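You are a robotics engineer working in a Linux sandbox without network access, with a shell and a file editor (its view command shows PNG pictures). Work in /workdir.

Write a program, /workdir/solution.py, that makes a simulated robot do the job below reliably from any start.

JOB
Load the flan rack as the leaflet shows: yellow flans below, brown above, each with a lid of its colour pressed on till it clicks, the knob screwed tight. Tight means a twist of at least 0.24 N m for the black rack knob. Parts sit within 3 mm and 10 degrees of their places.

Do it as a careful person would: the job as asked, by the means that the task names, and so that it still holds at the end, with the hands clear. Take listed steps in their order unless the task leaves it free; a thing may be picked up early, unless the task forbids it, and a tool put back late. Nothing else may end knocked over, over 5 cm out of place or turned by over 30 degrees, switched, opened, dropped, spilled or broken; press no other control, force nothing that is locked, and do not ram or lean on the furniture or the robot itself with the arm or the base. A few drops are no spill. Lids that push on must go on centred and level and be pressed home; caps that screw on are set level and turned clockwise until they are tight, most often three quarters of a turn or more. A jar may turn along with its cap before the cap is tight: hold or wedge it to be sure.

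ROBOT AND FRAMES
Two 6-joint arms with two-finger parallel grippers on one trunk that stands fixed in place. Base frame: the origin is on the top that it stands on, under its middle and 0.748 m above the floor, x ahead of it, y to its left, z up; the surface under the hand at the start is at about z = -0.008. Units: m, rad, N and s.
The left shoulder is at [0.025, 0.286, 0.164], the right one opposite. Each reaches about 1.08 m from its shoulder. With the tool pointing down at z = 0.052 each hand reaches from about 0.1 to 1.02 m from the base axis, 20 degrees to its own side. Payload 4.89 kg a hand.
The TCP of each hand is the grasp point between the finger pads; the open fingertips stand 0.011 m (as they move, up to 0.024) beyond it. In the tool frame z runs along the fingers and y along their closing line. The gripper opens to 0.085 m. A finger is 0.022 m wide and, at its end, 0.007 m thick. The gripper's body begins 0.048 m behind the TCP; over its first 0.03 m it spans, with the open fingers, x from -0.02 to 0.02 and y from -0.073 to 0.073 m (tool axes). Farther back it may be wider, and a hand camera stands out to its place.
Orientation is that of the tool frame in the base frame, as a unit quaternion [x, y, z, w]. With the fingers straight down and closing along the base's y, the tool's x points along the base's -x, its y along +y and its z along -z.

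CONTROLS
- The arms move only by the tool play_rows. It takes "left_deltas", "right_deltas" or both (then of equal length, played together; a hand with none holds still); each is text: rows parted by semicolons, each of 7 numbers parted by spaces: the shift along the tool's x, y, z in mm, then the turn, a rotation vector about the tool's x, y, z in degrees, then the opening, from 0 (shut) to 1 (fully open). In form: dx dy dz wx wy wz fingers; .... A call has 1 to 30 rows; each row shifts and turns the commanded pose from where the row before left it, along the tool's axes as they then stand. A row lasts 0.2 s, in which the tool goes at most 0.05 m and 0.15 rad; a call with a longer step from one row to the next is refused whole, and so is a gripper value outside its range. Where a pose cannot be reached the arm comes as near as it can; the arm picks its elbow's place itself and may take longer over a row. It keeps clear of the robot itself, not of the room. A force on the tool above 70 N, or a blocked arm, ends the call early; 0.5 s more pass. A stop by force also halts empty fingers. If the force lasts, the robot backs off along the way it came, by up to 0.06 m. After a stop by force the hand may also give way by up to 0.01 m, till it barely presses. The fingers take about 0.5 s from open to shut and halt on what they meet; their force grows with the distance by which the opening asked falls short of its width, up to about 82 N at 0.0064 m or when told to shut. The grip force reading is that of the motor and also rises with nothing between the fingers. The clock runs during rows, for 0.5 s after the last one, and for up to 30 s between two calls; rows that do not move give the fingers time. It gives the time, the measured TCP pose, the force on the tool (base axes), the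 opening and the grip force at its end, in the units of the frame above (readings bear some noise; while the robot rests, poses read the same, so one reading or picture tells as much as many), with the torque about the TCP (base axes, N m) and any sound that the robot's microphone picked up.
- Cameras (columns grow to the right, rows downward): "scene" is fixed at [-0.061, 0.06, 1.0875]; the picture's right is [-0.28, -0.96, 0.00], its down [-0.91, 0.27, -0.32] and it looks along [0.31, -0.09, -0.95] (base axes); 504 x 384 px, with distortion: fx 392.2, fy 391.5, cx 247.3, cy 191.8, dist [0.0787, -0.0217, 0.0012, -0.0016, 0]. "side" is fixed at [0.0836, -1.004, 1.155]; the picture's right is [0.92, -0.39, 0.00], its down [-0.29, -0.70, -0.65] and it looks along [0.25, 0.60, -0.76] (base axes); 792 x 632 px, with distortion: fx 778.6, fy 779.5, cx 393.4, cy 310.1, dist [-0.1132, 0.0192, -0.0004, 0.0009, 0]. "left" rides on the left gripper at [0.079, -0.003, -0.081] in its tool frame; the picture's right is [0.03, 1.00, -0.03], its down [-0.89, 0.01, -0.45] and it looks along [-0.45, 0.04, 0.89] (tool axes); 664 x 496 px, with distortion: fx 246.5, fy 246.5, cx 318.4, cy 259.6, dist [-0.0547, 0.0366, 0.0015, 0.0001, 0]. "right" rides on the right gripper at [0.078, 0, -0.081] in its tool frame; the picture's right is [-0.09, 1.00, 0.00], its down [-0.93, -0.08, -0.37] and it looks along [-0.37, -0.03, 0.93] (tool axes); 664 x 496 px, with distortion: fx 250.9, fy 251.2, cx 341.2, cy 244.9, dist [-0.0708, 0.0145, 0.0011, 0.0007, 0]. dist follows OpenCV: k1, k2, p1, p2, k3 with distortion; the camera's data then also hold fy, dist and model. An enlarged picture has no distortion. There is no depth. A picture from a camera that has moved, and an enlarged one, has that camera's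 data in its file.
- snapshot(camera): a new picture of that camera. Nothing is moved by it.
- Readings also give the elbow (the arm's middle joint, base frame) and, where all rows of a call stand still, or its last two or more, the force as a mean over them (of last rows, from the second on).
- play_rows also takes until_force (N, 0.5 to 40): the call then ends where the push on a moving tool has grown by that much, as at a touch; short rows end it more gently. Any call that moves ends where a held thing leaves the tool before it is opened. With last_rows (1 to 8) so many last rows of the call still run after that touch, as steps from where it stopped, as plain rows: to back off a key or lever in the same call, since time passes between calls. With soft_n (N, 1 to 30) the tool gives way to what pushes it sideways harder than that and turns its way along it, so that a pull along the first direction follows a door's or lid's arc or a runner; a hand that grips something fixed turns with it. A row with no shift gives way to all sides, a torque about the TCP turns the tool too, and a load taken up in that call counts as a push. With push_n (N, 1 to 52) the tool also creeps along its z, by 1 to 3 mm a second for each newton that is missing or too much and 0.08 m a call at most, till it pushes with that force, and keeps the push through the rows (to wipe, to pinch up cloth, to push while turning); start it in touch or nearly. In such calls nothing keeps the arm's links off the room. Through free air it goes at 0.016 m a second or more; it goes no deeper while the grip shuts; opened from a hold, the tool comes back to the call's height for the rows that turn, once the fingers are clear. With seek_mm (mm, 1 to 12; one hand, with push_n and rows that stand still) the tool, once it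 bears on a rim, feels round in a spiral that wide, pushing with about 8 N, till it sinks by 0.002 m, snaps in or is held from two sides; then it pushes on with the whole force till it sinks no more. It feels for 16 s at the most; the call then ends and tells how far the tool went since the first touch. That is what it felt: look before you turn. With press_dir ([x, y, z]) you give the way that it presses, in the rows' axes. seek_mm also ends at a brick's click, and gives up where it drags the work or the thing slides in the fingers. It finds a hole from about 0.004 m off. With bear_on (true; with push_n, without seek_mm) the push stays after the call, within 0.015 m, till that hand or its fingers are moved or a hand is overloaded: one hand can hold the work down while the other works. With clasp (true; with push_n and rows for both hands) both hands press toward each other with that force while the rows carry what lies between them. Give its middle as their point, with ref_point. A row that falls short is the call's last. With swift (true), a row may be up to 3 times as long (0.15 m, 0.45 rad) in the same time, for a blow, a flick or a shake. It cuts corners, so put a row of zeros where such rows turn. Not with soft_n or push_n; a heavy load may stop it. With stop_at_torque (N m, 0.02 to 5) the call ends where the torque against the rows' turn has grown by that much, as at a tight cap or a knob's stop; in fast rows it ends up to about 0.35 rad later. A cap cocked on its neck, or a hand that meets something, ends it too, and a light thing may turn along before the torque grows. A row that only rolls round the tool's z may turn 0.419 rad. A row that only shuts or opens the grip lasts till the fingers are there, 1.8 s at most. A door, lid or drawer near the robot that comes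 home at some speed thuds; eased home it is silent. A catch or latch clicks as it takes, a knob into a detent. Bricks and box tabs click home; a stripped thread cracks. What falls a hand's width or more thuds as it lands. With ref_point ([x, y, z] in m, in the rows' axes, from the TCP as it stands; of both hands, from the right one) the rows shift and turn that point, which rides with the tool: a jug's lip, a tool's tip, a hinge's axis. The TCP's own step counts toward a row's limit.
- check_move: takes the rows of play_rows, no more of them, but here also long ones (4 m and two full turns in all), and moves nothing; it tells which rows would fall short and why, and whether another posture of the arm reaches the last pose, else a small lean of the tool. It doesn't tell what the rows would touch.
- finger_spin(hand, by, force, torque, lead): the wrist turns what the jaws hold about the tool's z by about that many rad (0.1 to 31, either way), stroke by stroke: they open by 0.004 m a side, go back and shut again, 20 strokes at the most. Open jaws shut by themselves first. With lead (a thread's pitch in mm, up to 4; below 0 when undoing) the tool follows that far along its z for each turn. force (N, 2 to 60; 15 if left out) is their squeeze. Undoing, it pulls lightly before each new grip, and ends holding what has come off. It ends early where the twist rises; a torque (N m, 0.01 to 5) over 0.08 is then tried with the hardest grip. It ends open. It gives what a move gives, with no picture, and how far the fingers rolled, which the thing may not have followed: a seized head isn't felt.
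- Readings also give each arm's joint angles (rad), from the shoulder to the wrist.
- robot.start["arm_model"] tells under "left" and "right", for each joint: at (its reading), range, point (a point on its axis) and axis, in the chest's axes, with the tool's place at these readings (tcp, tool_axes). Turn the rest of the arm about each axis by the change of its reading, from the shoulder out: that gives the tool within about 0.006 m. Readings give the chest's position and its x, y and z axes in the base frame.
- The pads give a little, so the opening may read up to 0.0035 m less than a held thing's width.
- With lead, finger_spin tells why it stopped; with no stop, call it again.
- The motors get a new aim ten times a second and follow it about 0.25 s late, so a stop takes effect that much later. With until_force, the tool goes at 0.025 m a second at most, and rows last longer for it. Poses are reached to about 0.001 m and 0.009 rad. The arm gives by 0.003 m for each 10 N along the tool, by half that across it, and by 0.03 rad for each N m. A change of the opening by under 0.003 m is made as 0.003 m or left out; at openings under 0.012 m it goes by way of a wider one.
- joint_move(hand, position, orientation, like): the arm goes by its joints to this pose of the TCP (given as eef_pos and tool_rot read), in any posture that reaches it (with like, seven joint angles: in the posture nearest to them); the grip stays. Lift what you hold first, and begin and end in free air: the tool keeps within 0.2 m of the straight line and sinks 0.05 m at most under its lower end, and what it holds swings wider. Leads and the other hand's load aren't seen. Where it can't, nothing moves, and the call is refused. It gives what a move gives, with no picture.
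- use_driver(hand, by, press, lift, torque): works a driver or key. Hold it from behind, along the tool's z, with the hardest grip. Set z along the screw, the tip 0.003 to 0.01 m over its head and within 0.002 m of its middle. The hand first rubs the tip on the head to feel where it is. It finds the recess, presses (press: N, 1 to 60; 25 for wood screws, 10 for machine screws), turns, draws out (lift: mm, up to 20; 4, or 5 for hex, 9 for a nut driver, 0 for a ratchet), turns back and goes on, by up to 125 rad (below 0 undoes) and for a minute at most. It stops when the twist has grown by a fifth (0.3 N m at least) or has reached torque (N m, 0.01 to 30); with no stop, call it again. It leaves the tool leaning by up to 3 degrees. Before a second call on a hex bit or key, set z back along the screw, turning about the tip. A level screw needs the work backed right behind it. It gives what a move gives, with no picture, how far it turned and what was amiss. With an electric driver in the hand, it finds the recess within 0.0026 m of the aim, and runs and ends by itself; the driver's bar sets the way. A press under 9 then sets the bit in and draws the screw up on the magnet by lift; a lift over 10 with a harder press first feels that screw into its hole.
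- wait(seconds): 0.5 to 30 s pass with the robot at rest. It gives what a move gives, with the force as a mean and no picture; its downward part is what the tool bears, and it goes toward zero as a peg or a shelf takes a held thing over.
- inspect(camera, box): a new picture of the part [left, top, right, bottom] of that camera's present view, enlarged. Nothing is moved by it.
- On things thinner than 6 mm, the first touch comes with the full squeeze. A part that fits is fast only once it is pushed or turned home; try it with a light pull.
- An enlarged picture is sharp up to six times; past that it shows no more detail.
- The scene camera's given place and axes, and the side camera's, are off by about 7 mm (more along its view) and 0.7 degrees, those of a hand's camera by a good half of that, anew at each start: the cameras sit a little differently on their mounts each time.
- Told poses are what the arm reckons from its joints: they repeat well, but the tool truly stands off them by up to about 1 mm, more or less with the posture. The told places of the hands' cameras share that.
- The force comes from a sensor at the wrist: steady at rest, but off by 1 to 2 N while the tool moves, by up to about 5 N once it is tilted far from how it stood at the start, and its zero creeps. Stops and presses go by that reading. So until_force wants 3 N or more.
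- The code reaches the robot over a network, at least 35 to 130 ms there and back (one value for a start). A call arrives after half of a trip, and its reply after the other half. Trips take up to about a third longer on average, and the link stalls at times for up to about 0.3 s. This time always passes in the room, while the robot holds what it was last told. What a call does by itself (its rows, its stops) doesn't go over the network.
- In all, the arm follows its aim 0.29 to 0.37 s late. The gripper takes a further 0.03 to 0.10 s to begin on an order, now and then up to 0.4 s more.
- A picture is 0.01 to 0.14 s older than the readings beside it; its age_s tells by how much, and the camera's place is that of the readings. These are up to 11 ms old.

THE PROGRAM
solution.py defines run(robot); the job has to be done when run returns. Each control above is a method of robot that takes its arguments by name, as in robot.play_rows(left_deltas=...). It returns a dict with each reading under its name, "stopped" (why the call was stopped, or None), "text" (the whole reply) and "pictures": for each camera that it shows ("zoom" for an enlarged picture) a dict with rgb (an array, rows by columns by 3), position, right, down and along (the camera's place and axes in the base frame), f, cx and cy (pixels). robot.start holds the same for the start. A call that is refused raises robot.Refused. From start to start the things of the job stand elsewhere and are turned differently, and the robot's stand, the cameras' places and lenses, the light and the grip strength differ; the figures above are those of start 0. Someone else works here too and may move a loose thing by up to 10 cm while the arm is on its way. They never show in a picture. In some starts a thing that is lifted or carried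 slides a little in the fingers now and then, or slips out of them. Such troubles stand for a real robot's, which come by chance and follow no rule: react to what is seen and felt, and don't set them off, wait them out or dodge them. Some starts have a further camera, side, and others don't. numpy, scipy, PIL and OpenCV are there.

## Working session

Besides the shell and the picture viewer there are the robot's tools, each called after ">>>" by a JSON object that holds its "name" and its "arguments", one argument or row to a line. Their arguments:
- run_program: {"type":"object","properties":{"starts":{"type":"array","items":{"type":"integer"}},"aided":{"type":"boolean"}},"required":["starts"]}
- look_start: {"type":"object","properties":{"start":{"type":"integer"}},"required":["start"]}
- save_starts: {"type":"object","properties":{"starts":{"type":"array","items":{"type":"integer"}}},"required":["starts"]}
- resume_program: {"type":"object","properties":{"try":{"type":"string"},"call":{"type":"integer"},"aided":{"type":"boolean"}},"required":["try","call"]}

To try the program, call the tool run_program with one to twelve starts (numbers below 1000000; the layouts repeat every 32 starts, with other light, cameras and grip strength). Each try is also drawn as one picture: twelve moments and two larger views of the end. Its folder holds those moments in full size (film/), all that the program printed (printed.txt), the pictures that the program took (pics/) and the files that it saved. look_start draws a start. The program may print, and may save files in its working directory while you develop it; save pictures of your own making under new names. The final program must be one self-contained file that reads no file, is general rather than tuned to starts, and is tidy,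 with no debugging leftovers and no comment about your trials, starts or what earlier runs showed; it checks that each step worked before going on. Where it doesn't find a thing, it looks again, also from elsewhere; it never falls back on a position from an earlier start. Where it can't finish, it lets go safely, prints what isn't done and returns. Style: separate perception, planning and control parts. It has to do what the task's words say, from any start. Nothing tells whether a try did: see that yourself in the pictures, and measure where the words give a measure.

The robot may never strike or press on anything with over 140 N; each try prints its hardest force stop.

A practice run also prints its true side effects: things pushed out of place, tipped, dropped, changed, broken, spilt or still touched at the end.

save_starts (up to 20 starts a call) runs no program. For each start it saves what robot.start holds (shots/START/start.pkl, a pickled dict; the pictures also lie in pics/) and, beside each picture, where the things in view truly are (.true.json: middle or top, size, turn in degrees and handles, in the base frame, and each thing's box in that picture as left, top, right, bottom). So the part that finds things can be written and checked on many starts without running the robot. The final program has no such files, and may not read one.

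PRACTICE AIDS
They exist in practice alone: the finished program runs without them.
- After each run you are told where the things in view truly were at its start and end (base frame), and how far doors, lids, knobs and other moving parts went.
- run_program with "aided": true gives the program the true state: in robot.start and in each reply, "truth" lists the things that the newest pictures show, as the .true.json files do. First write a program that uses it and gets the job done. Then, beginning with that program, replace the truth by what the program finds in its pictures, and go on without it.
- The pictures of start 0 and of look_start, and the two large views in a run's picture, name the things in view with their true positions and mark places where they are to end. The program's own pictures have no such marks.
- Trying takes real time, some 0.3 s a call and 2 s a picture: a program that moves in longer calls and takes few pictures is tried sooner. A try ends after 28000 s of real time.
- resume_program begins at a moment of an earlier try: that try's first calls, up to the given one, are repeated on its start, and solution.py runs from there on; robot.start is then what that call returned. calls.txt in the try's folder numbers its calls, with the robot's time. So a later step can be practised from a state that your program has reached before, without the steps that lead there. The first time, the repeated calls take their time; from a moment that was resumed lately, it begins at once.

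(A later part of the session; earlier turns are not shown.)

>>> {"name": "run_program", "arguments": {
  "starts": [44,36,41,49,52,53,55,56,59,60,61,62]
}}

```text
start 44: the program ran to its end; ended at 866 s after 414 calls; force stops 0; side effects: none; picture: runs/034_start44/film.png
truly, at the start (base frame, m): rack foot middle [0.283, 0.006, 0.07], turned -97.0 degrees; three-cup tier middle [0.598, 0.3, 0.024], turned 161.0 degrees; three-cup tier middle [0.529, -0.397, 0.024], turned -165.0 degrees; egg flan middle [0.421, 0.344, 0.023], turned 69.0 degrees; egg flan middle [0.298, 0.256, 0.023], turned -98.0 degrees; egg flan middle [0.371, 0.163, 0.023], turned -98.0 degrees; coffee flan middle [0.32, 0.356, 0.023], turned 175.0 degrees; coffee flan middle [0.396, 0.236, 0.023], turned 0.0 degrees; coffee flan middle [0.287, 0.174, 0.023], turned -98.0 degrees; spoked lid guard middle [0.44, 0.023, 0.006], turned 178.0 degrees; yellow flan lid middle [0.209, -0.338, 0.013], turned -47.0 degrees; yellow flan lid middle [0.314, -0.232, 0.009], turned -98.0 degrees; yellow flan lid middle [0.242, -0.138, 0.009], turned -98.0 degrees; brown flan lid middle [0.303, -0.314, 0.009], turned -98.0 degrees; brown flan lid middle [0.223, -0.203, 0.009], turned -136.0 degrees; brown flan lid middle [0.325, -0.149, 0.009], turned -98.0 degrees
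truly, at the end (base frame, m): rack foot middle [0.284, 0.007, 0.07], turned -99.0 degrees; three-cup tier middle [0.277, -0.002, 0.035], turned 142.0 degrees; three-cup tier middle [0.277, -0.002, 0.088], turned 140.0 degrees; egg flan middle [0.268, 0.047, 0.033], turned 147.0 degrees; egg flan middle [0.257, -0.027, 0.033], turned -90.0 degrees; egg flan middle [0.327, 0.0, 0.033], turned 20.0 degrees; coffee flan middle [0.326, -0.001, 0.085], turned 172.0 degrees; coffee flan middle [0.269, 0.047, 0.085], turned -73.0 degrees; coffee flan middle [0.256, -0.027, 0.085], turned -81.0 degrees; spoked lid guard middle [0.284, 0.007, 0.122], turned -159.0 degrees; yellow flan lid middle [0.327, 0.0, 0.051], turned -49.0 degrees; yellow flan lid middle [0.268, 0.047, 0.051], turned -9.0 degrees; yellow flan lid middle [0.257, -0.027, 0.051], turned -99.0 degrees; brown flan lid middle [0.326, -0.001, 0.104], turned -101.0 degrees; brown flan lid middle [0.256, -0.027, 0.104], turned -118.0 degrees; brown flan lid middle [0.269, 0.047, 0.104], turned -39.0 degrees
#414 The rack is loaded and the knob is tight.

start 36: the program ran to its end; ended at 1144 s after 645 calls; force stops 0; side effects: none; picture: runs/034_start36/film.png
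truly, at the start (base frame, m): rack foot middle [0.3, 0.075, 0.073], turned -101.0 degrees; three-cup tier middle [0.581, 0.32, 0.026], turned -33.0 degrees; three-cup tier middle [0.46, -0.326, 0.026], turned -68.0 degrees; egg flan middle [0.364, 0.186, 0.025], turned 28.0 degrees; egg flan middle [0.324, 0.281, 0.025], turned -117.0 degrees; egg flan middle [0.422, 0.27, 0.025], turned -151.0 degrees; coffee flan middle [0.317, 0.397, 0.025], turned -99.0 degrees; coffee flan middle [0.275, 0.243, 0.025], turned 81.0 degrees; coffee flan middle [0.41, 0.372, 0.025], turned 140.0 degrees; spoked lid guard middle [0.437, 0.046, 0.007], turned 73.0 degrees; yellow flan lid middle [0.303, -0.123, 0.01], turned -27.0 degrees; yellow flan lid middle [0.311, -0.193, 0.01], turned 116.0 degrees; yellow flan lid middle [0.278, -0.289, 0.01], turned 21.0 degrees; brown flan lid middle [0.17, -0.279, 0.01], turned -170.0 degrees; brown flan lid middle [0.22, -0.158, 0.01], turned -54.0 degrees; brown flan lid middle [0.213, -0.088, 0.01], turned 0.0 degrees
truly, at the end (base frame, m): rack foot middle [0.3, 0.075, 0.073], turned -101.0 degrees; three-cup tier middle [0.581, 0.32, 0.026], turned -33.0 degrees; three-cup tier middle [0.311, 0.073, 0.037], turned -99.0 degrees; egg flan middle [0.285, 0.117, 0.035], turned -130.0 degrees; egg flan middle [0.345, 0.068, 0.035], turned -107.0 degrees; egg flan middle [0.273, 0.04, 0.035], turned 85.0 degrees; coffee flan middle [0.317, 0.397, 0.025], turned -99.0 degrees; coffee flan middle [0.275, 0.243, 0.025], turned 81.0 degrees; coffee flan middle [0.41, 0.372, 0.025], turned 140.0 degrees; spoked lid guard middle [0.437, 0.046, 0.007], turned 73.0 degrees; yellow flan lid middle [0.16, 0.06, 0.004], turned 156.0 degrees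; yellow flan lid middle [0.285, 0.117, 0.054], turned -154.0 degrees; yellow flan lid middle [0.345, 0.068, 0.054], turned 11.0 degrees; brown flan lid middle [0.17, -0.279, 0.01], turned -170.0 degrees; brown flan lid middle [0.22, -0.158, 0.01], turned -54.0 degrees; brown flan lid middle [0.213, -0.088, 0.01], turned 0.0 degrees
#162 Setback: the yellow lid slipped out of the fingers
#239 Setback: the yellow lid is not where it was
#292 Setback: the yellow lid is not where it was
#405 Setback: the yellow lid does not go into its seat
#522 Setback: the yellow lid does not go into its seat
#639 Setback: the yellow lid does not go into its seat
#645 Not done: yellow lid not on the rack; tier not on the rack; brown flan not on the rack; brown lid not on the rack; guard not on the rack; knob not on the rack

start 41: the program ran to its end; ended at 895 s after 416 calls; force stops 0; side effects: none; picture: runs/034_start41/film.png
truly, at the start (base frame, m): rack foot middle [0.303, 0.05, 0.075], turned -88.0 degrees; three-cup tier middle [0.639, 0.32, 0.027], turned -80.0 degrees; three-cup tier middle [0.552, -0.337, 0.027], turned -79.0 degrees; egg flan middle [0.449, 0.369, 0.026], turned 37.0 degrees; egg flan middle [0.344, 0.439, 0.026], turned -111.0 degrees; egg flan middle [0.398, 0.218, 0.026], turned -84.0 degrees; coffee flan middle [0.322, 0.323, 0.026], turned 72.0 degrees; coffee flan middle [0.421, 0.3, 0.026], turned -113.0 degrees; coffee flan middle [0.322, 0.248, 0.026], turned -166.0 degrees; spoked lid guard middle [0.485, 0.099, 0.008], turned -87.0 degrees; yellow flan lid middle [0.166, -0.289, 0.005], turned 94.0 degrees; yellow flan lid middle [0.337, -0.159, 0.011], turned -132.0 degrees; yellow flan lid middle [0.365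, -0.253, 0.011], turned 57.0 degrees; brown flan lid middle [0.224, -0.126, 0.011], turned 173.0 degrees; brown flan lid middle [0.242, -0.212, 0.011], turned -13.0 degrees; brown flan lid middle [0.301, -0.09, 0.011], turned -165.0 degrees
truly, at the end (base frame, m): rack foot middle [0.303, 0.05, 0.075], turned -89.0 degrees; three-cup tier middle [0.315, 0.05, 0.093], turned -89.0 degrees; three-cup tier middle [0.315, 0.05, 0.039], turned -89.0 degrees; egg flan middle [0.281, 0.089, 0.036], turned -123.0 degrees; egg flan middle [0.349, 0.051, 0.036], turned -132.0 degrees; egg flan middle [0.283, 0.011, 0.036], turned 155.0 degrees; coffee flan middle [0.282, 0.01, 0.091], turned 12.0 degrees; coffee flan middle [0.348, 0.051, 0.091], turned -113.0 degrees; coffee flan middle [0.28, 0.088, 0.091], turned -166.0 degrees; spoked lid guard middle [0.303, 0.05, 0.129], turned -90.0 degrees; yellow flan lid middle [0.349, 0.051, 0.055], turned 93.0 degrees; yellow flan lid middle [0.283, 0.011, 0.055], turned 27.0 degrees; yellow flan lid middle [0.281, 0.089, 0.055], turned 128.0 degrees; brown flan lid middle [0.348, 0.051, 0.11], turned 172.0 degrees; brown flan lid middle [0.282, 0.01, 0.11], turned 26.0 degrees; brown flan lid middle [0.28, 0.088, 0.11], turned -176.0 degrees
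#416 The rack is loaded and the knob is tight.

start 49: the program ran to its end; ended at 1027 s after 476 calls; force stops 0; side effects: none; picture: runs/034_start49/film.png
truly, at the start (base frame, m): rack foot middle [0.249, -0.028, 0.068], turned -79.0 degrees; three-cup tier middle [0.527, 0.323, 0.019], turned -91.0 degrees; three-cup tier middle [0.489, -0.362, 0.019], turned -15.0 degrees; egg flan middle [0.243, 0.309, 0.019], turned -54.0 degrees; egg flan middle [0.236, 0.247, 0.019], turned -15.0 degrees; egg flan middle [0.327, 0.152, 0.019], turned -35.0 degrees; coffee flan middle [0.35, 0.356, 0.025], turned 39.0 degrees; coffee flan middle [0.327, 0.252, 0.019], turned 119.0 degrees; coffee flan middle [0.211, 0.112, 0.023], turned 72.0 degrees; spoked lid guard middle [0.428, 0.069, 0.001], turned -91.0 degrees; yellow flan lid middle [0.244, -0.287, 0.004], turned 75.0 degrees; yellow flan lid middle [0.318, -0.197, 0.004], turned -63.0 degrees; yellow flan lid middle [0.354, -0.344, 0.004], turned -28.0 degrees; brown flan lid middle [0.347, -0.265, 0.004], turned -154.0 degrees; brown flan lid middle [0.242, -0.418, 0.01], turned 63.0 degrees; brown flan lid middle [0.218, -0.197, 0.004], turned 116.0 degrees
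truly, at the end (base frame, m): rack foot middle [0.247, -0.027, 0.068], turned -80.0 degrees; three-cup tier middle [0.258, -0.024, 0.086], turned -80.0 degrees; three-cup tier middle [0.24, -0.017, 0.031], turned 40.0 degrees; egg flan middle [0.232, -0.068, 0.029], turned -158.0 degrees; egg flan middle [0.292, -0.018, 0.029], turned -17.0 degrees; egg flan middle [0.218, 0.009, 0.029], turned -156.0 degrees; coffee flan middle [0.231, -0.069, 0.084], turned 8.0 degrees; coffee flan middle [0.218, 0.009, 0.084], turned 110.0 degrees; coffee flan middle [0.292, -0.018, 0.084], turned 71.0 degrees; spoked lid guard middle [0.247, -0.027, 0.123], turned -80.0 degrees; yellow flan lid middle [0.292, -0.018, 0.048], turned 78.0 degrees; yellow flan lid middle [0.232, -0.068, 0.048], turned 96.0 degrees; yellow flan lid middle [0.218, 0.009, 0.048], turned 80.0 degrees; brown flan lid middle [0.218, 0.009, 0.103], turned -175.0 degrees; brown flan lid middle [0.292, -0.018, 0.103], turned 62.0 degrees; brown flan lid middle [0.231, -0.069, 0.103], turned 165.0 degrees
#159 Setback: the yellow lid is not where it was
#476 The rack is loaded and the knob is tight.

start 52: the program ran to its end; ended at 945 s after 433 calls; force stops 0; side effects: none; picture: runs/034_start52/film.png
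truly, at the start (base frame, m): rack foot middle [0.239, 0.049, 0.074], turned -98.0 degrees; three-cup tier middle [0.491, 0.34, 0.026], turned -15.0 degrees; three-cup tier middle [0.486, -0.336, 0.026], turned 89.0 degrees; egg flan middle [0.194, 0.217, 0.026], turned -116.0 degrees; egg flan middle [0.334, 0.368, 0.026], turned -102.0 degrees; egg flan middle [0.316, 0.279, 0.026], turned -12.0 degrees; coffee flan middle [0.236, 0.406, 0.026], turned -69.0 degrees; coffee flan middle [0.297, 0.16, 0.026], turned -138.0 degrees; coffee flan middle [0.213, 0.311, 0.026], turned -119.0 degrees; spoked lid guard middle [0.381, 0.037, 0.007], turned -119.0 degrees; yellow flan lid middle [0.098, -0.28, 0.004], turned -177.0 degrees; yellow flan lid middle [0.222, -0.291, 0.011], turned -154.0 degrees; yellow flan lid middle [0.162, -0.094, 0.011], turned -18.0 degrees; brown flan lid middle [0.289, -0.261, 0.011], turned -90.0 degrees; brown flan lid middle [0.281, -0.172, 0.011], turned -132.0 degrees; brown flan lid middle [0.277, -0.076, 0.011], turned 83.0 degrees
truly, at the end (base frame, m): rack foot middle [0.239, 0.049, 0.074], turned -98.0 degrees; three-cup tier middle [0.235, 0.059, 0.038], turned 22.0 degrees; three-cup tier middle [0.232, 0.04, 0.093], turned 141.0 degrees; egg flan middle [0.222, 0.091, 0.035], turned 5.0 degrees; egg flan middle [0.285, 0.043, 0.035], turned -42.0 degrees; egg flan middle [0.212, 0.013, 0.035], turned -72.0 degrees; coffee flan middle [0.284, 0.042, 0.091], turned -70.0 degrees; coffee flan middle [0.211, 0.013, 0.091], turned -158.0 degrees; coffee flan middle [0.223, 0.091, 0.091], turned -139.0 degrees; spoked lid guard middle [0.238, 0.049, 0.13], turned -99.0 degrees; yellow flan lid middle [0.285, 0.043,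 0.055], turned 153.0 degrees; yellow flan lid middle [0.222, 0.091, 0.055], turned -83.0 degrees; yellow flan lid middle [0.212, 0.013, 0.055], turned -78.0 degrees; brown flan lid middle [0.284, 0.042, 0.11], turned -92.0 degrees; brown flan lid middle [0.211, 0.013, 0.11], turned -112.0 degrees; brown flan lid middle [0.223, 0.091, 0.11], turned 83.0 degrees
#433 The rack is loaded and the knob is tight.

start 53: the program ran to its end; ended at 1012 s after 484 calls; force stops 0; side effects: none; picture: runs/034_start53/film.png
truly, at the start (base frame, m): rack foot middle [0.315, -0.007, 0.064], turned -115.0 degrees; three-cup tier middle [0.564, 0.306, 0.018], turned -85.0 degrees; three-cup tier middle [0.5, -0.35, 0.018], turned -1.0 degrees; egg flan middle [0.399, 0.325, 0.018], turned 10.0 degrees; egg flan middle [0.386, 0.136, 0.018], turned -7.0 degrees; egg flan middle [0.334, 0.336, 0.018], turned -160.0 degrees; coffee flan middle [0.309, 0.247, 0.018], turned -166.0 degrees; coffee flan middle [0.421, 0.21, 0.018], turned -92.0 degrees; coffee flan middle [0.287, 0.137, 0.021], turned -26.0 degrees; spoked lid guard middle [0.451, 0.013, 0.0], turned -99.0 degrees; yellow flan lid middle [0.237, -0.309, 0.003], turned -84.0 degrees; yellow flan lid middle [0.33, -0.346, 0.003], turned -165.0 degrees; yellow flan lid middle [0.236, -0.188, 0.003], turned 113.0 degrees; brown flan lid middle [0.312, -0.272, 0.003], turned -23.0 degrees; brown flan lid middle [0.147, -0.25, -0.002], turned -120.0 degrees; brown flan lid middle [0.315, -0.193, 0.003], turned 176.0 degrees
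truly, at the end (base frame, m): rack foot middle [0.315, -0.007, 0.064], turned -115.0 degrees; three-cup tier middle [0.325, -0.012, 0.081], turned -115.0 degrees; three-cup tier middle [0.314, 0.004, 0.029], turned 4.0 degrees; egg flan middle [0.311, 0.036, 0.027], turned 90.0 degrees; egg flan middle [0.353, -0.025, 0.027], turned -16.0 degrees; egg flan middle [0.28, -0.031, 0.027], turned -172.0 degrees; coffee flan middle [0.311, 0.036, 0.079], turned 174.0 degrees; coffee flan middle [0.279, -0.032, 0.079], turned -33.0 degrees; coffee flan middle [0.353, -0.026, 0.079], turned -27.0 degrees; spoked lid guard middle [0.314, -0.007, 0.116], turned -113.0 degrees; yellow flan lid middle [0.353, -0.025, 0.045], turned -83.0 degrees; yellow flan lid middle [0.28, -0.031, 0.045], turned 46.0 degrees; yellow flan lid middle [0.311, 0.036, 0.045], turned -167.0 degrees; brown flan lid middle [0.353, -0.026, 0.097], turned -53.0 degrees; brown flan lid middle [0.279, -0.032, 0.097], turned -120.0 degrees; brown flan lid middle [0.311, 0.036, 0.097], turned -104.0 degrees
#114 Setback: the yellow flan is not where it was
#484 The rack is loaded and the knob is tight.

start 55: the program ran to its end; ended at 923 s after 423 calls; force stops 0; side effects: none; picture: runs/034_start55/film.png
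truly, at the start (base frame, m): rack foot middle [0.246, -0.049, 0.075], turned -91.0 degrees; three-cup tier middle [0.497, 0.263, 0.026], turned 29.0 degrees; three-cup tier middle [0.502, -0.394, 0.026], turned -54.0 degrees; egg flan middle [0.269, 0.179, 0.026], turned 78.0 degrees; egg flan middle [0.178, 0.107, 0.026], turned 5.0 degrees; egg flan middle [0.161, 0.276, 0.026], turned 93.0 degrees; coffee flan middle [0.299, 0.26, 0.026], turned 5.0 degrees; coffee flan middle [0.292, 0.11, 0.026], turned -146.0 degrees; coffee flan middle [0.187, 0.205, 0.026], turned 2.0 degrees; spoked lid guard middle [0.39, -0.01, 0.007], turned -101.0 degrees; yellow flan lid middle [0.26, -0.426, 0.01], turned -107.0 degrees; yellow flan lid middle [0.213, -0.332, 0.01], turned -123.0 degrees; yellow flan lid middle [0.194, -0.256, 0.01], turned -128.0 degrees; brown flan lid middle [0.348, -0.386, 0.01], turned 60.0 degrees; brown flan lid middle [0.302, -0.312, 0.01], turned 3.0 degrees; brown flan lid middle [0.294, -0.194, 0.014], turned 3.0 degrees
truly, at the end (base frame, m): rack foot middle [0.247, -0.049, 0.075], turned -92.0 degrees; three-cup tier middle [0.241, -0.038, 0.038], turned 28.0 degrees; three-cup tier middle [0.258, -0.05, 0.094], turned -92.0 degrees; egg flan middle [0.222, -0.087, 0.035], turned -53.0 degrees; egg flan middle [0.225, -0.008, 0.035], turned 95.0 degrees; egg flan middle [0.292, -0.05, 0.035], turned 91.0 degrees; coffee flan middle [0.226, -0.009, 0.091], turned -36.0 degrees; coffee flan middle [0.223, -0.088, 0.091], turned -117.0 degrees; coffee flan middle [0.293, -0.051, 0.091], turned 0.0 degrees; spoked lid guard middle [0.246, -0.049, 0.131], turned -92.0 degrees; yellow flan lid middle [0.225, -0.008, 0.055], turned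 32.0 degrees; yellow flan lid middle [0.292, -0.05, 0.055], turned -125.0 degrees; yellow flan lid middle [0.222, -0.087, 0.055], turned 111.0 degrees; brown flan lid middle [0.226, -0.009, 0.111], turned -10.0 degrees; brown flan lid middle [0.293, -0.051, 0.111], turned 0.0 degrees; brown flan lid middle [0.223, -0.088, 0.111], turned 22.0 degrees
#423 The rack is loaded and the knob is tight.

start 56: the program ran to its end; ended at 1204 s after 687 calls; force stops 0; side effects: none; picture: runs/034_start56/film.png
truly, at the start (base frame, m): rack foot middle [0.29, -0.077, 0.067], turned -98.0 degrees; three-cup tier middle [0.53, 0.163, 0.019], turned -80.0 degrees; three-cup tier middle [0.491, -0.442, 0.019], turned 160.0 degrees; egg flan middle [0.313, 0.221, 0.019], turned 144.0 degrees; egg flan middle [0.262, 0.079, 0.019], turned -179.0 degrees; egg flan middle [0.389, 0.061, 0.019], turned -53.0 degrees; coffee flan middle [0.385, 0.22, 0.019], turned -51.0 degrees; coffee flan middle [0.398, 0.149, 0.019], turned -111.0 degrees; coffee flan middle [0.305, 0.135, 0.019], turned -167.0 degrees; spoked lid guard middle [0.451, -0.097, 0.001], turned -112.0 degrees; yellow flan lid middle [0.25, -0.445, 0.004], turned -55.0 degrees; yellow flan lid middle [0.327, -0.365, 0.004], turned 155.0 degrees; yellow flan lid middle [0.22, -0.284, 0.004], turned -79.0 degrees; brown flan lid middle [0.355, -0.467, 0.008], turned -172.0 degrees; brown flan lid middle [0.236, -0.348, 0.004], turned -22.0 degrees; brown flan lid middle [0.292, -0.236, 0.008], turned 14.0 degrees
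truly, at the end (base frame, m): rack foot middle [0.29, -0.077, 0.067], turned -98.0 degrees; three-cup tier middle [0.301, -0.079, 0.031], turned -99.0 degrees; three-cup tier middle [0.282, -0.086, 0.085], turned 141.0 degrees; egg flan middle [0.263, -0.112, 0.028], turned -7.0 degrees; egg flan middle [0.335, -0.084, 0.028], turned -85.0 degrees; coffee flan middle [0.267, 0.083, 0.021], turned 115.0 degrees; coffee flan middle [0.262, -0.112, 0.083], turned -139.0 degrees; coffee flan middle [0.334, -0.083, 0.083], turned -167.0 degrees; spoked lid guard middle [0.451, -0.097, 0.001], turned -112.0 degrees; yellow flan lid middle [0.335, -0.084, 0.047], turned -65.0 degrees; yellow flan lid middle [0.263, -0.112, 0.047], turned 3.0 degrees; yellow flan lid middle [0.275, -0.035, 0.047], turned -49.0 degrees; brown flan lid middle [0.355, -0.467, 0.008], turned -172.0 degrees; brown flan lid middle [0.236, -0.348, 0.004], turned -22.0 degrees; brown flan lid middle [0.292, -0.237, 0.008], turned 14.0 degrees; black rack knob middle [0.417, -0.181, 0.008], turned -110.0 degrees
#257 Setback: the brown flan slipped out of the fingers
#321 Setback: the brown flan slipped out of the fingers
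#380 Setback: the brown flan is not where it was
#454 Setback: the fingers have no room round the brown flan
#511 Setback: the brown flan is not where it was
#572 Setback: the fingers have no room round the brown flan
#628 Setback: the brown flan is not where it was
#685 Setback: the fingers have no room round the brown flan
#687 Not done: brown flan not on the rack; brown lid not on the rack; guard not on the rack; knob not on the rack

start 59: the program ran to its end; ended at 1002 s after 473 calls; force stops 0; side effects: none; picture: runs/034_start59/film.png
truly, at the start (base frame, m): rack foot middle [0.288, 0.018, 0.064], turned -72.0 degrees; three-cup tier middle [0.526, 0.264, 0.017], turned -15.0 degrees; three-cup tier middle [0.553, -0.34, 0.017], turned 152.0 degrees; egg flan middle [0.222, 0.243, 0.016], turned 60.0 degrees; egg flan middle [0.251, 0.339, 0.016], turned -30.0 degrees; egg flan middle [0.36, 0.245, 0.016], turned -127.0 degrees; coffee flan middle [0.324, 0.321, 0.016], turned -22.0 degrees; coffee flan middle [0.333, 0.154, 0.017], turned -16.0 degrees; coffee flan middle [0.239, 0.171, 0.016], turned -16.0 degrees; spoked lid guard middle [0.428, 0.045, -0.001], turned -101.0 degrees; yellow flan lid middle [0.155, -0.264, -0.004], turned -176.0 degrees; yellow flan lid middle [0.341, -0.2, 0.002], turned 87.0 degrees; yellow flan lid middle [0.33, -0.376, 0.002], turned -5.0 degrees; brown flan lid middle [0.261, -0.189, 0.002], turned -20.0 degrees; brown flan lid middle [0.252, -0.278, 0.002], turned 91.0 degrees; brown flan lid middle [0.35, -0.272, 0.002], turned 99.0 degrees
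truly, at the end (base frame, m): rack foot middle [0.287, 0.019, 0.064], turned -72.0 degrees; three-cup tier middle [0.298, 0.022, 0.029], turned -72.0 degrees; three-cup tier middle [0.285, 0.008, 0.083], turned 168.0 degrees; egg flan middle [0.279, -0.024, 0.026], turned -20.0 degrees; egg flan middle [0.33, 0.033, 0.026], turned -8.0 degrees; egg flan middle [0.255, 0.048, 0.026], turned 134.0 degrees; coffee flan middle [0.278, -0.024, 0.08], turned 47.0 degrees; coffee flan middle [0.329, 0.033, 0.08], turned -15.0 degrees; coffee flan middle [0.254, 0.049, 0.08], turned -22.0 degrees; spoked lid guard middle [0.287, 0.019, 0.118], turned -72.0 degrees; yellow flan lid middle [0.33, 0.033, 0.045], turned -176.0 degrees; yellow flan lid middle [0.279, -0.024, 0.045], turned 42.0 degrees; yellow flan lid middle [0.255, 0.048, 0.045], turned -116.0 degrees; brown flan lid middle [0.278, -0.024, 0.099], turned 80.0 degrees; brown flan lid middle [0.329, 0.033, 0.099], turned 93.0 degrees; brown flan lid middle [0.254, 0.049, 0.099], turned 80.0 degrees
#195 Setback: the tier is not where it was
#473 The rack is loaded and the knob is tight.

start 60: the program ran to its end; ended at 942 s after 422 calls; force stops 0; side effects: none; picture: runs/034_start60/film.png
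truly, at the start (base frame, m): rack foot middle [0.319, -0.036, 0.062], turned -71.0 degrees; three-cup tier middle [0.523, 0.293, 0.016], turned 100.0 degrees; three-cup tier middle [0.602, -0.358, 0.016], turned -52.0 degrees; egg flan middle [0.305, 0.304, 0.016], turned 155.0 degrees; egg flan middle [0.257, 0.177, 0.016], turned -109.0 degrees; egg flan middle [0.364, 0.233, 0.016], turned 56.0 degrees; coffee flan middle [0.234, 0.271, 0.016], turned -92.0 degrees; coffee flan middle [0.377, 0.125, 0.016], turned 173.0 degrees; coffee flan middle [0.292, 0.105, 0.016], turned 130.0 degrees; spoked lid guard middle [0.473, 0.008, -0.001], turned -98.0 degrees; yellow flan lid middle [0.281, -0.215, 0.002], turned 169.0 degrees; yellow flan lid middle [0.425, -0.244, 0.002], turned 128.0 degrees; yellow flan lid middle [0.457, -0.343, 0.002], turned -116.0 degrees; brown flan lid middle [0.323, -0.362, 0.002], turned -67.0 degrees; brown flan lid middle [0.243, -0.383, -0.004], turned -122.0 degrees; brown flan lid middle [0.391, -0.175, 0.002], turned 6.0 degrees
truly, at the end (base frame, m): rack foot middle [0.319, -0.033, 0.062], turned -75.0 degrees; three-cup tier middle [0.311, -0.025, 0.08], turned 45.0 degrees; three-cup tier middle [0.329, -0.03, 0.028], turned -75.0 degrees; egg flan middle [0.289, -0.003, 0.025], turned 22.0 degrees; egg flan middle [0.308, -0.075, 0.025], turned 168.0 degrees; egg flan middle [0.361, -0.022, 0.025], turned 53.0 degrees; coffee flan middle [0.288, -0.002, 0.078], turned -93.0 degrees; coffee flan middle [0.307, -0.075, 0.078], turned -129.0 degrees; coffee flan middle [0.36, -0.021, 0.078], turned 127.0 degrees; spoked lid guard middle [0.319, -0.033, 0.115], turned -75.0 degrees; yellow flan lid middle [0.308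, -0.075, 0.044], turned 84.0 degrees; yellow flan lid middle [0.361, -0.022, 0.044], turned 124.0 degrees; yellow flan lid middle [0.289, -0.003, 0.044], turned -9.0 degrees; brown flan lid middle [0.288, -0.002, 0.096], turned -97.0 degrees; brown flan lid middle [0.36, -0.021, 0.096], turned -125.0 degrees; brown flan lid middle [0.307, -0.075, 0.096], turned -57.0 degrees
#422 The rack is loaded and the knob is tight.

start 61: the program ran to its end; ended at 1023 s after 557 calls; force stops 0; side effects: none; picture: runs/034_start61/film.png
truly, at the start (base frame, m): rack foot middle [0.268, -0.106, 0.074], turned -108.0 degrees; three-cup tier middle [0.54, 0.181, 0.026], turned -33.0 degrees; three-cup tier middle [0.503, -0.486, 0.026], turned -162.0 degrees; egg flan middle [0.384, 0.214, 0.025], turned -168.0 degrees; egg flan middle [0.379, 0.131, 0.025], turned -151.0 degrees; egg flan middle [0.275, 0.208, 0.025], turned 125.0 degrees; coffee flan middle [0.35, 0.014, 0.025], turned 67.0 degrees; coffee flan middle [0.286, 0.129, 0.025], turned 92.0 degrees; coffee flan middle [0.267, 0.054, 0.025], turned -127.0 degrees; spoked lid guard middle [0.427, -0.102, 0.007], turned -95.0 degrees; yellow flan lid middle [0.243, -0.33, 0.01], turned -51.0 degrees; yellow flan lid middle [0.291, -0.469, 0.01], turned -141.0 degrees; yellow flan lid middle [0.261, -0.251, 0.01], turned 99.0 degrees; brown flan lid middle [0.229, -0.434, 0.01], turned -34.0 degrees; brown flan lid middle [0.313, -0.354, 0.01], turned 24.0 degrees; brown flan lid middle [0.324, -0.279, 0.01], turned -153.0 degrees
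truly, at the end (base frame, m): rack foot middle [0.268, -0.106, 0.074], turned -108.0 degrees; three-cup tier middle [0.279, -0.11, 0.038], turned -109.0 degrees; three-cup tier middle [0.503, -0.486, 0.026], turned -162.0 degrees; egg flan middle [0.26, -0.061, 0.035], turned 171.0 degrees; egg flan middle [0.312, -0.121, 0.035], turned 179.0 degrees; egg flan middle [0.234, -0.136, 0.035], turned 15.0 degrees; coffee flan middle [0.35, 0.014, 0.025], turned 67.0 degrees; coffee flan middle [0.286, 0.129, 0.025], turned 92.0 degrees; coffee flan middle [0.267, 0.054, 0.025], turned -127.0 degrees; spoked lid guard middle [0.427, -0.102, 0.007], turned -95.0 degrees; yellow flan lid middle [0.237, -0.136, 0.063], turned -99.0 degrees; yellow flan lid middle [0.312, -0.121, 0.055], turned 159.0 degrees; yellow flan lid middle [0.26, -0.061, 0.055], turned 99.0 degrees; brown flan lid middle [0.229, -0.434, 0.01], turned -34.0 degrees; brown flan lid middle [0.313, -0.355, 0.01], turned 24.0 degrees; brown flan lid middle [0.326, -0.279, 0.01], turned -152.0 degrees
#117 Setback: the yellow flan slipped out of the fingers
#200 Setback: the yellow lid slipped out of the fingers
#280 Setback: the yellow lid is not where it was
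#405 Setback: the yellow lid does not go into its seat
#553 Setback: the yellow lid does not go into its seat
#553 Setback: there is no room to put the yellow lid down
#553 Setback: there is no room to put the yellow lid down
#553 Setback: there is no room to put the yellow lid down
#553 Setback: there is no room to put the yellow lid down
#553 While withdrawing: there is no room to put the yellow lid down
#557 Not done: yellow lid not on the rack; tier not on the rack; brown flan not on the rack; brown lid not on the rack; guard not on the rack; knob not on the rack

start 62: the program ran to its end; ended at 909 s after 415 calls; force stops 0; side effects: none; picture: runs/034_start62/film.png
truly, at the start (base frame, m): rack foot middle [0.29, 0.0, 0.064], turned -83.0 degrees; three-cup tier middle [0.529, 0.328, 0.019], turned -81.0 degrees; three-cup tier middle [0.527, -0.332, 0.019], turned 32.0 degrees; egg flan middle [0.262, 0.38, 0.019], turned -9.0 degrees; egg flan middle [0.375, 0.275, 0.019], turned -53.0 degrees; egg flan middle [0.346, 0.361, 0.019], turned 51.0 degrees; coffee flan middle [0.333, 0.174, 0.019], turned -134.0 degrees; coffee flan middle [0.235, 0.3, 0.019], turned -59.0 degrees; coffee flan middle [0.227, 0.214, 0.019], turned -12.0 degrees; spoked lid guard middle [0.447, 0.123, 0.001], turned -110.0 degrees; yellow flan lid middle [0.284, -0.322, 0.005], turned 48.0 degrees; yellow flan lid middle [0.363, -0.225, 0.005], turned -50.0 degrees; yellow flan lid middle [0.259, -0.244, 0.005], turned -132.0 degrees; brown flan lid middle [0.266, -0.157, 0.005], turned 27.0 degrees; brown flan lid middle [0.342, -0.155, 0.005], turned 158.0 degrees; brown flan lid middle [0.398, -0.314, 0.005], turned -142.0 degrees
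truly, at the end (base frame, m): rack foot middle [0.289, 0.003, 0.064], turned -84.0 degrees; three-cup tier middle [0.3, 0.004, 0.03], turned -84.0 degrees; three-cup tier middle [0.283, 0.012, 0.082], turned 36.0 degrees; egg flan middle [0.273, -0.036, 0.028], turned -29.0 degrees; egg flan middle [0.332, 0.008, 0.028], turned 17.0 degrees; egg flan middle [0.265, 0.037, 0.028], turned 171.0 degrees; coffee flan middle [0.272, -0.036, 0.08], turned 155.0 degrees; coffee flan middle [0.332, 0.008, 0.08], turned -60.0 degrees; coffee flan middle [0.265, 0.038, 0.08], turned -23.0 degrees; spoked lid guard middle [0.29, 0.003, 0.116], turned -84.0 degrees; yellow flan lid middle [0.332, 0.008, 0.046], turned 48.0 degrees; yellow flan lid middle [0.273, -0.036, 0.046], turned -51.0 degrees; yellow flan lid middle [0.265, 0.037, 0.046], turned -22.0 degrees; brown flan lid middle [0.332, 0.008, 0.098], turned 26.0 degrees; brown flan lid middle [0.265, 0.038, 0.098], turned 128.0 degrees; brown flan lid middle [0.272, -0.036, 0.098], turned -93.0 degrees
#415 The rack is loaded and the knob is tight.
```

```bash
cd /workdir && ls runs | tail -15 && wc -l src/*.py && ls runs/034_start36 && cat runs/034_start36/printed.txt | tail -30
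```

```text
033_start46
033_start47
033_start51
034_start36
034_start41
034_start44
034_start49
034_start52
034_start53
034_start55
034_start56
034_start59
034_start60
034_start61
034_start62
  287 src/a_geometry.py
  550 src/b_perception.py
  318 src/c_planning.py
   89 src/d_control.py
  386 src/e_job.py
 1630 total
calls.txt
dev.txt
film
film.png
pics
pics.pkl
printed.txt
solution.py
#162 Setback: the yellow lid slipped out of the fingers
#239 Setback: the yellow lid is not where it was
#292 Setback: the yellow lid is not where it was
#405 Setback: the yellow lid does not go into its seat
#522 Setback: the yellow lid does not go into its seat
#639 Setback: the yellow lid does not go into its seat
#645 Not done: yellow lid not on the rack; tier not on the rack; brown flan not on the rack; brown lid not on the rack; guard not on the rack; knob not on the rack
```

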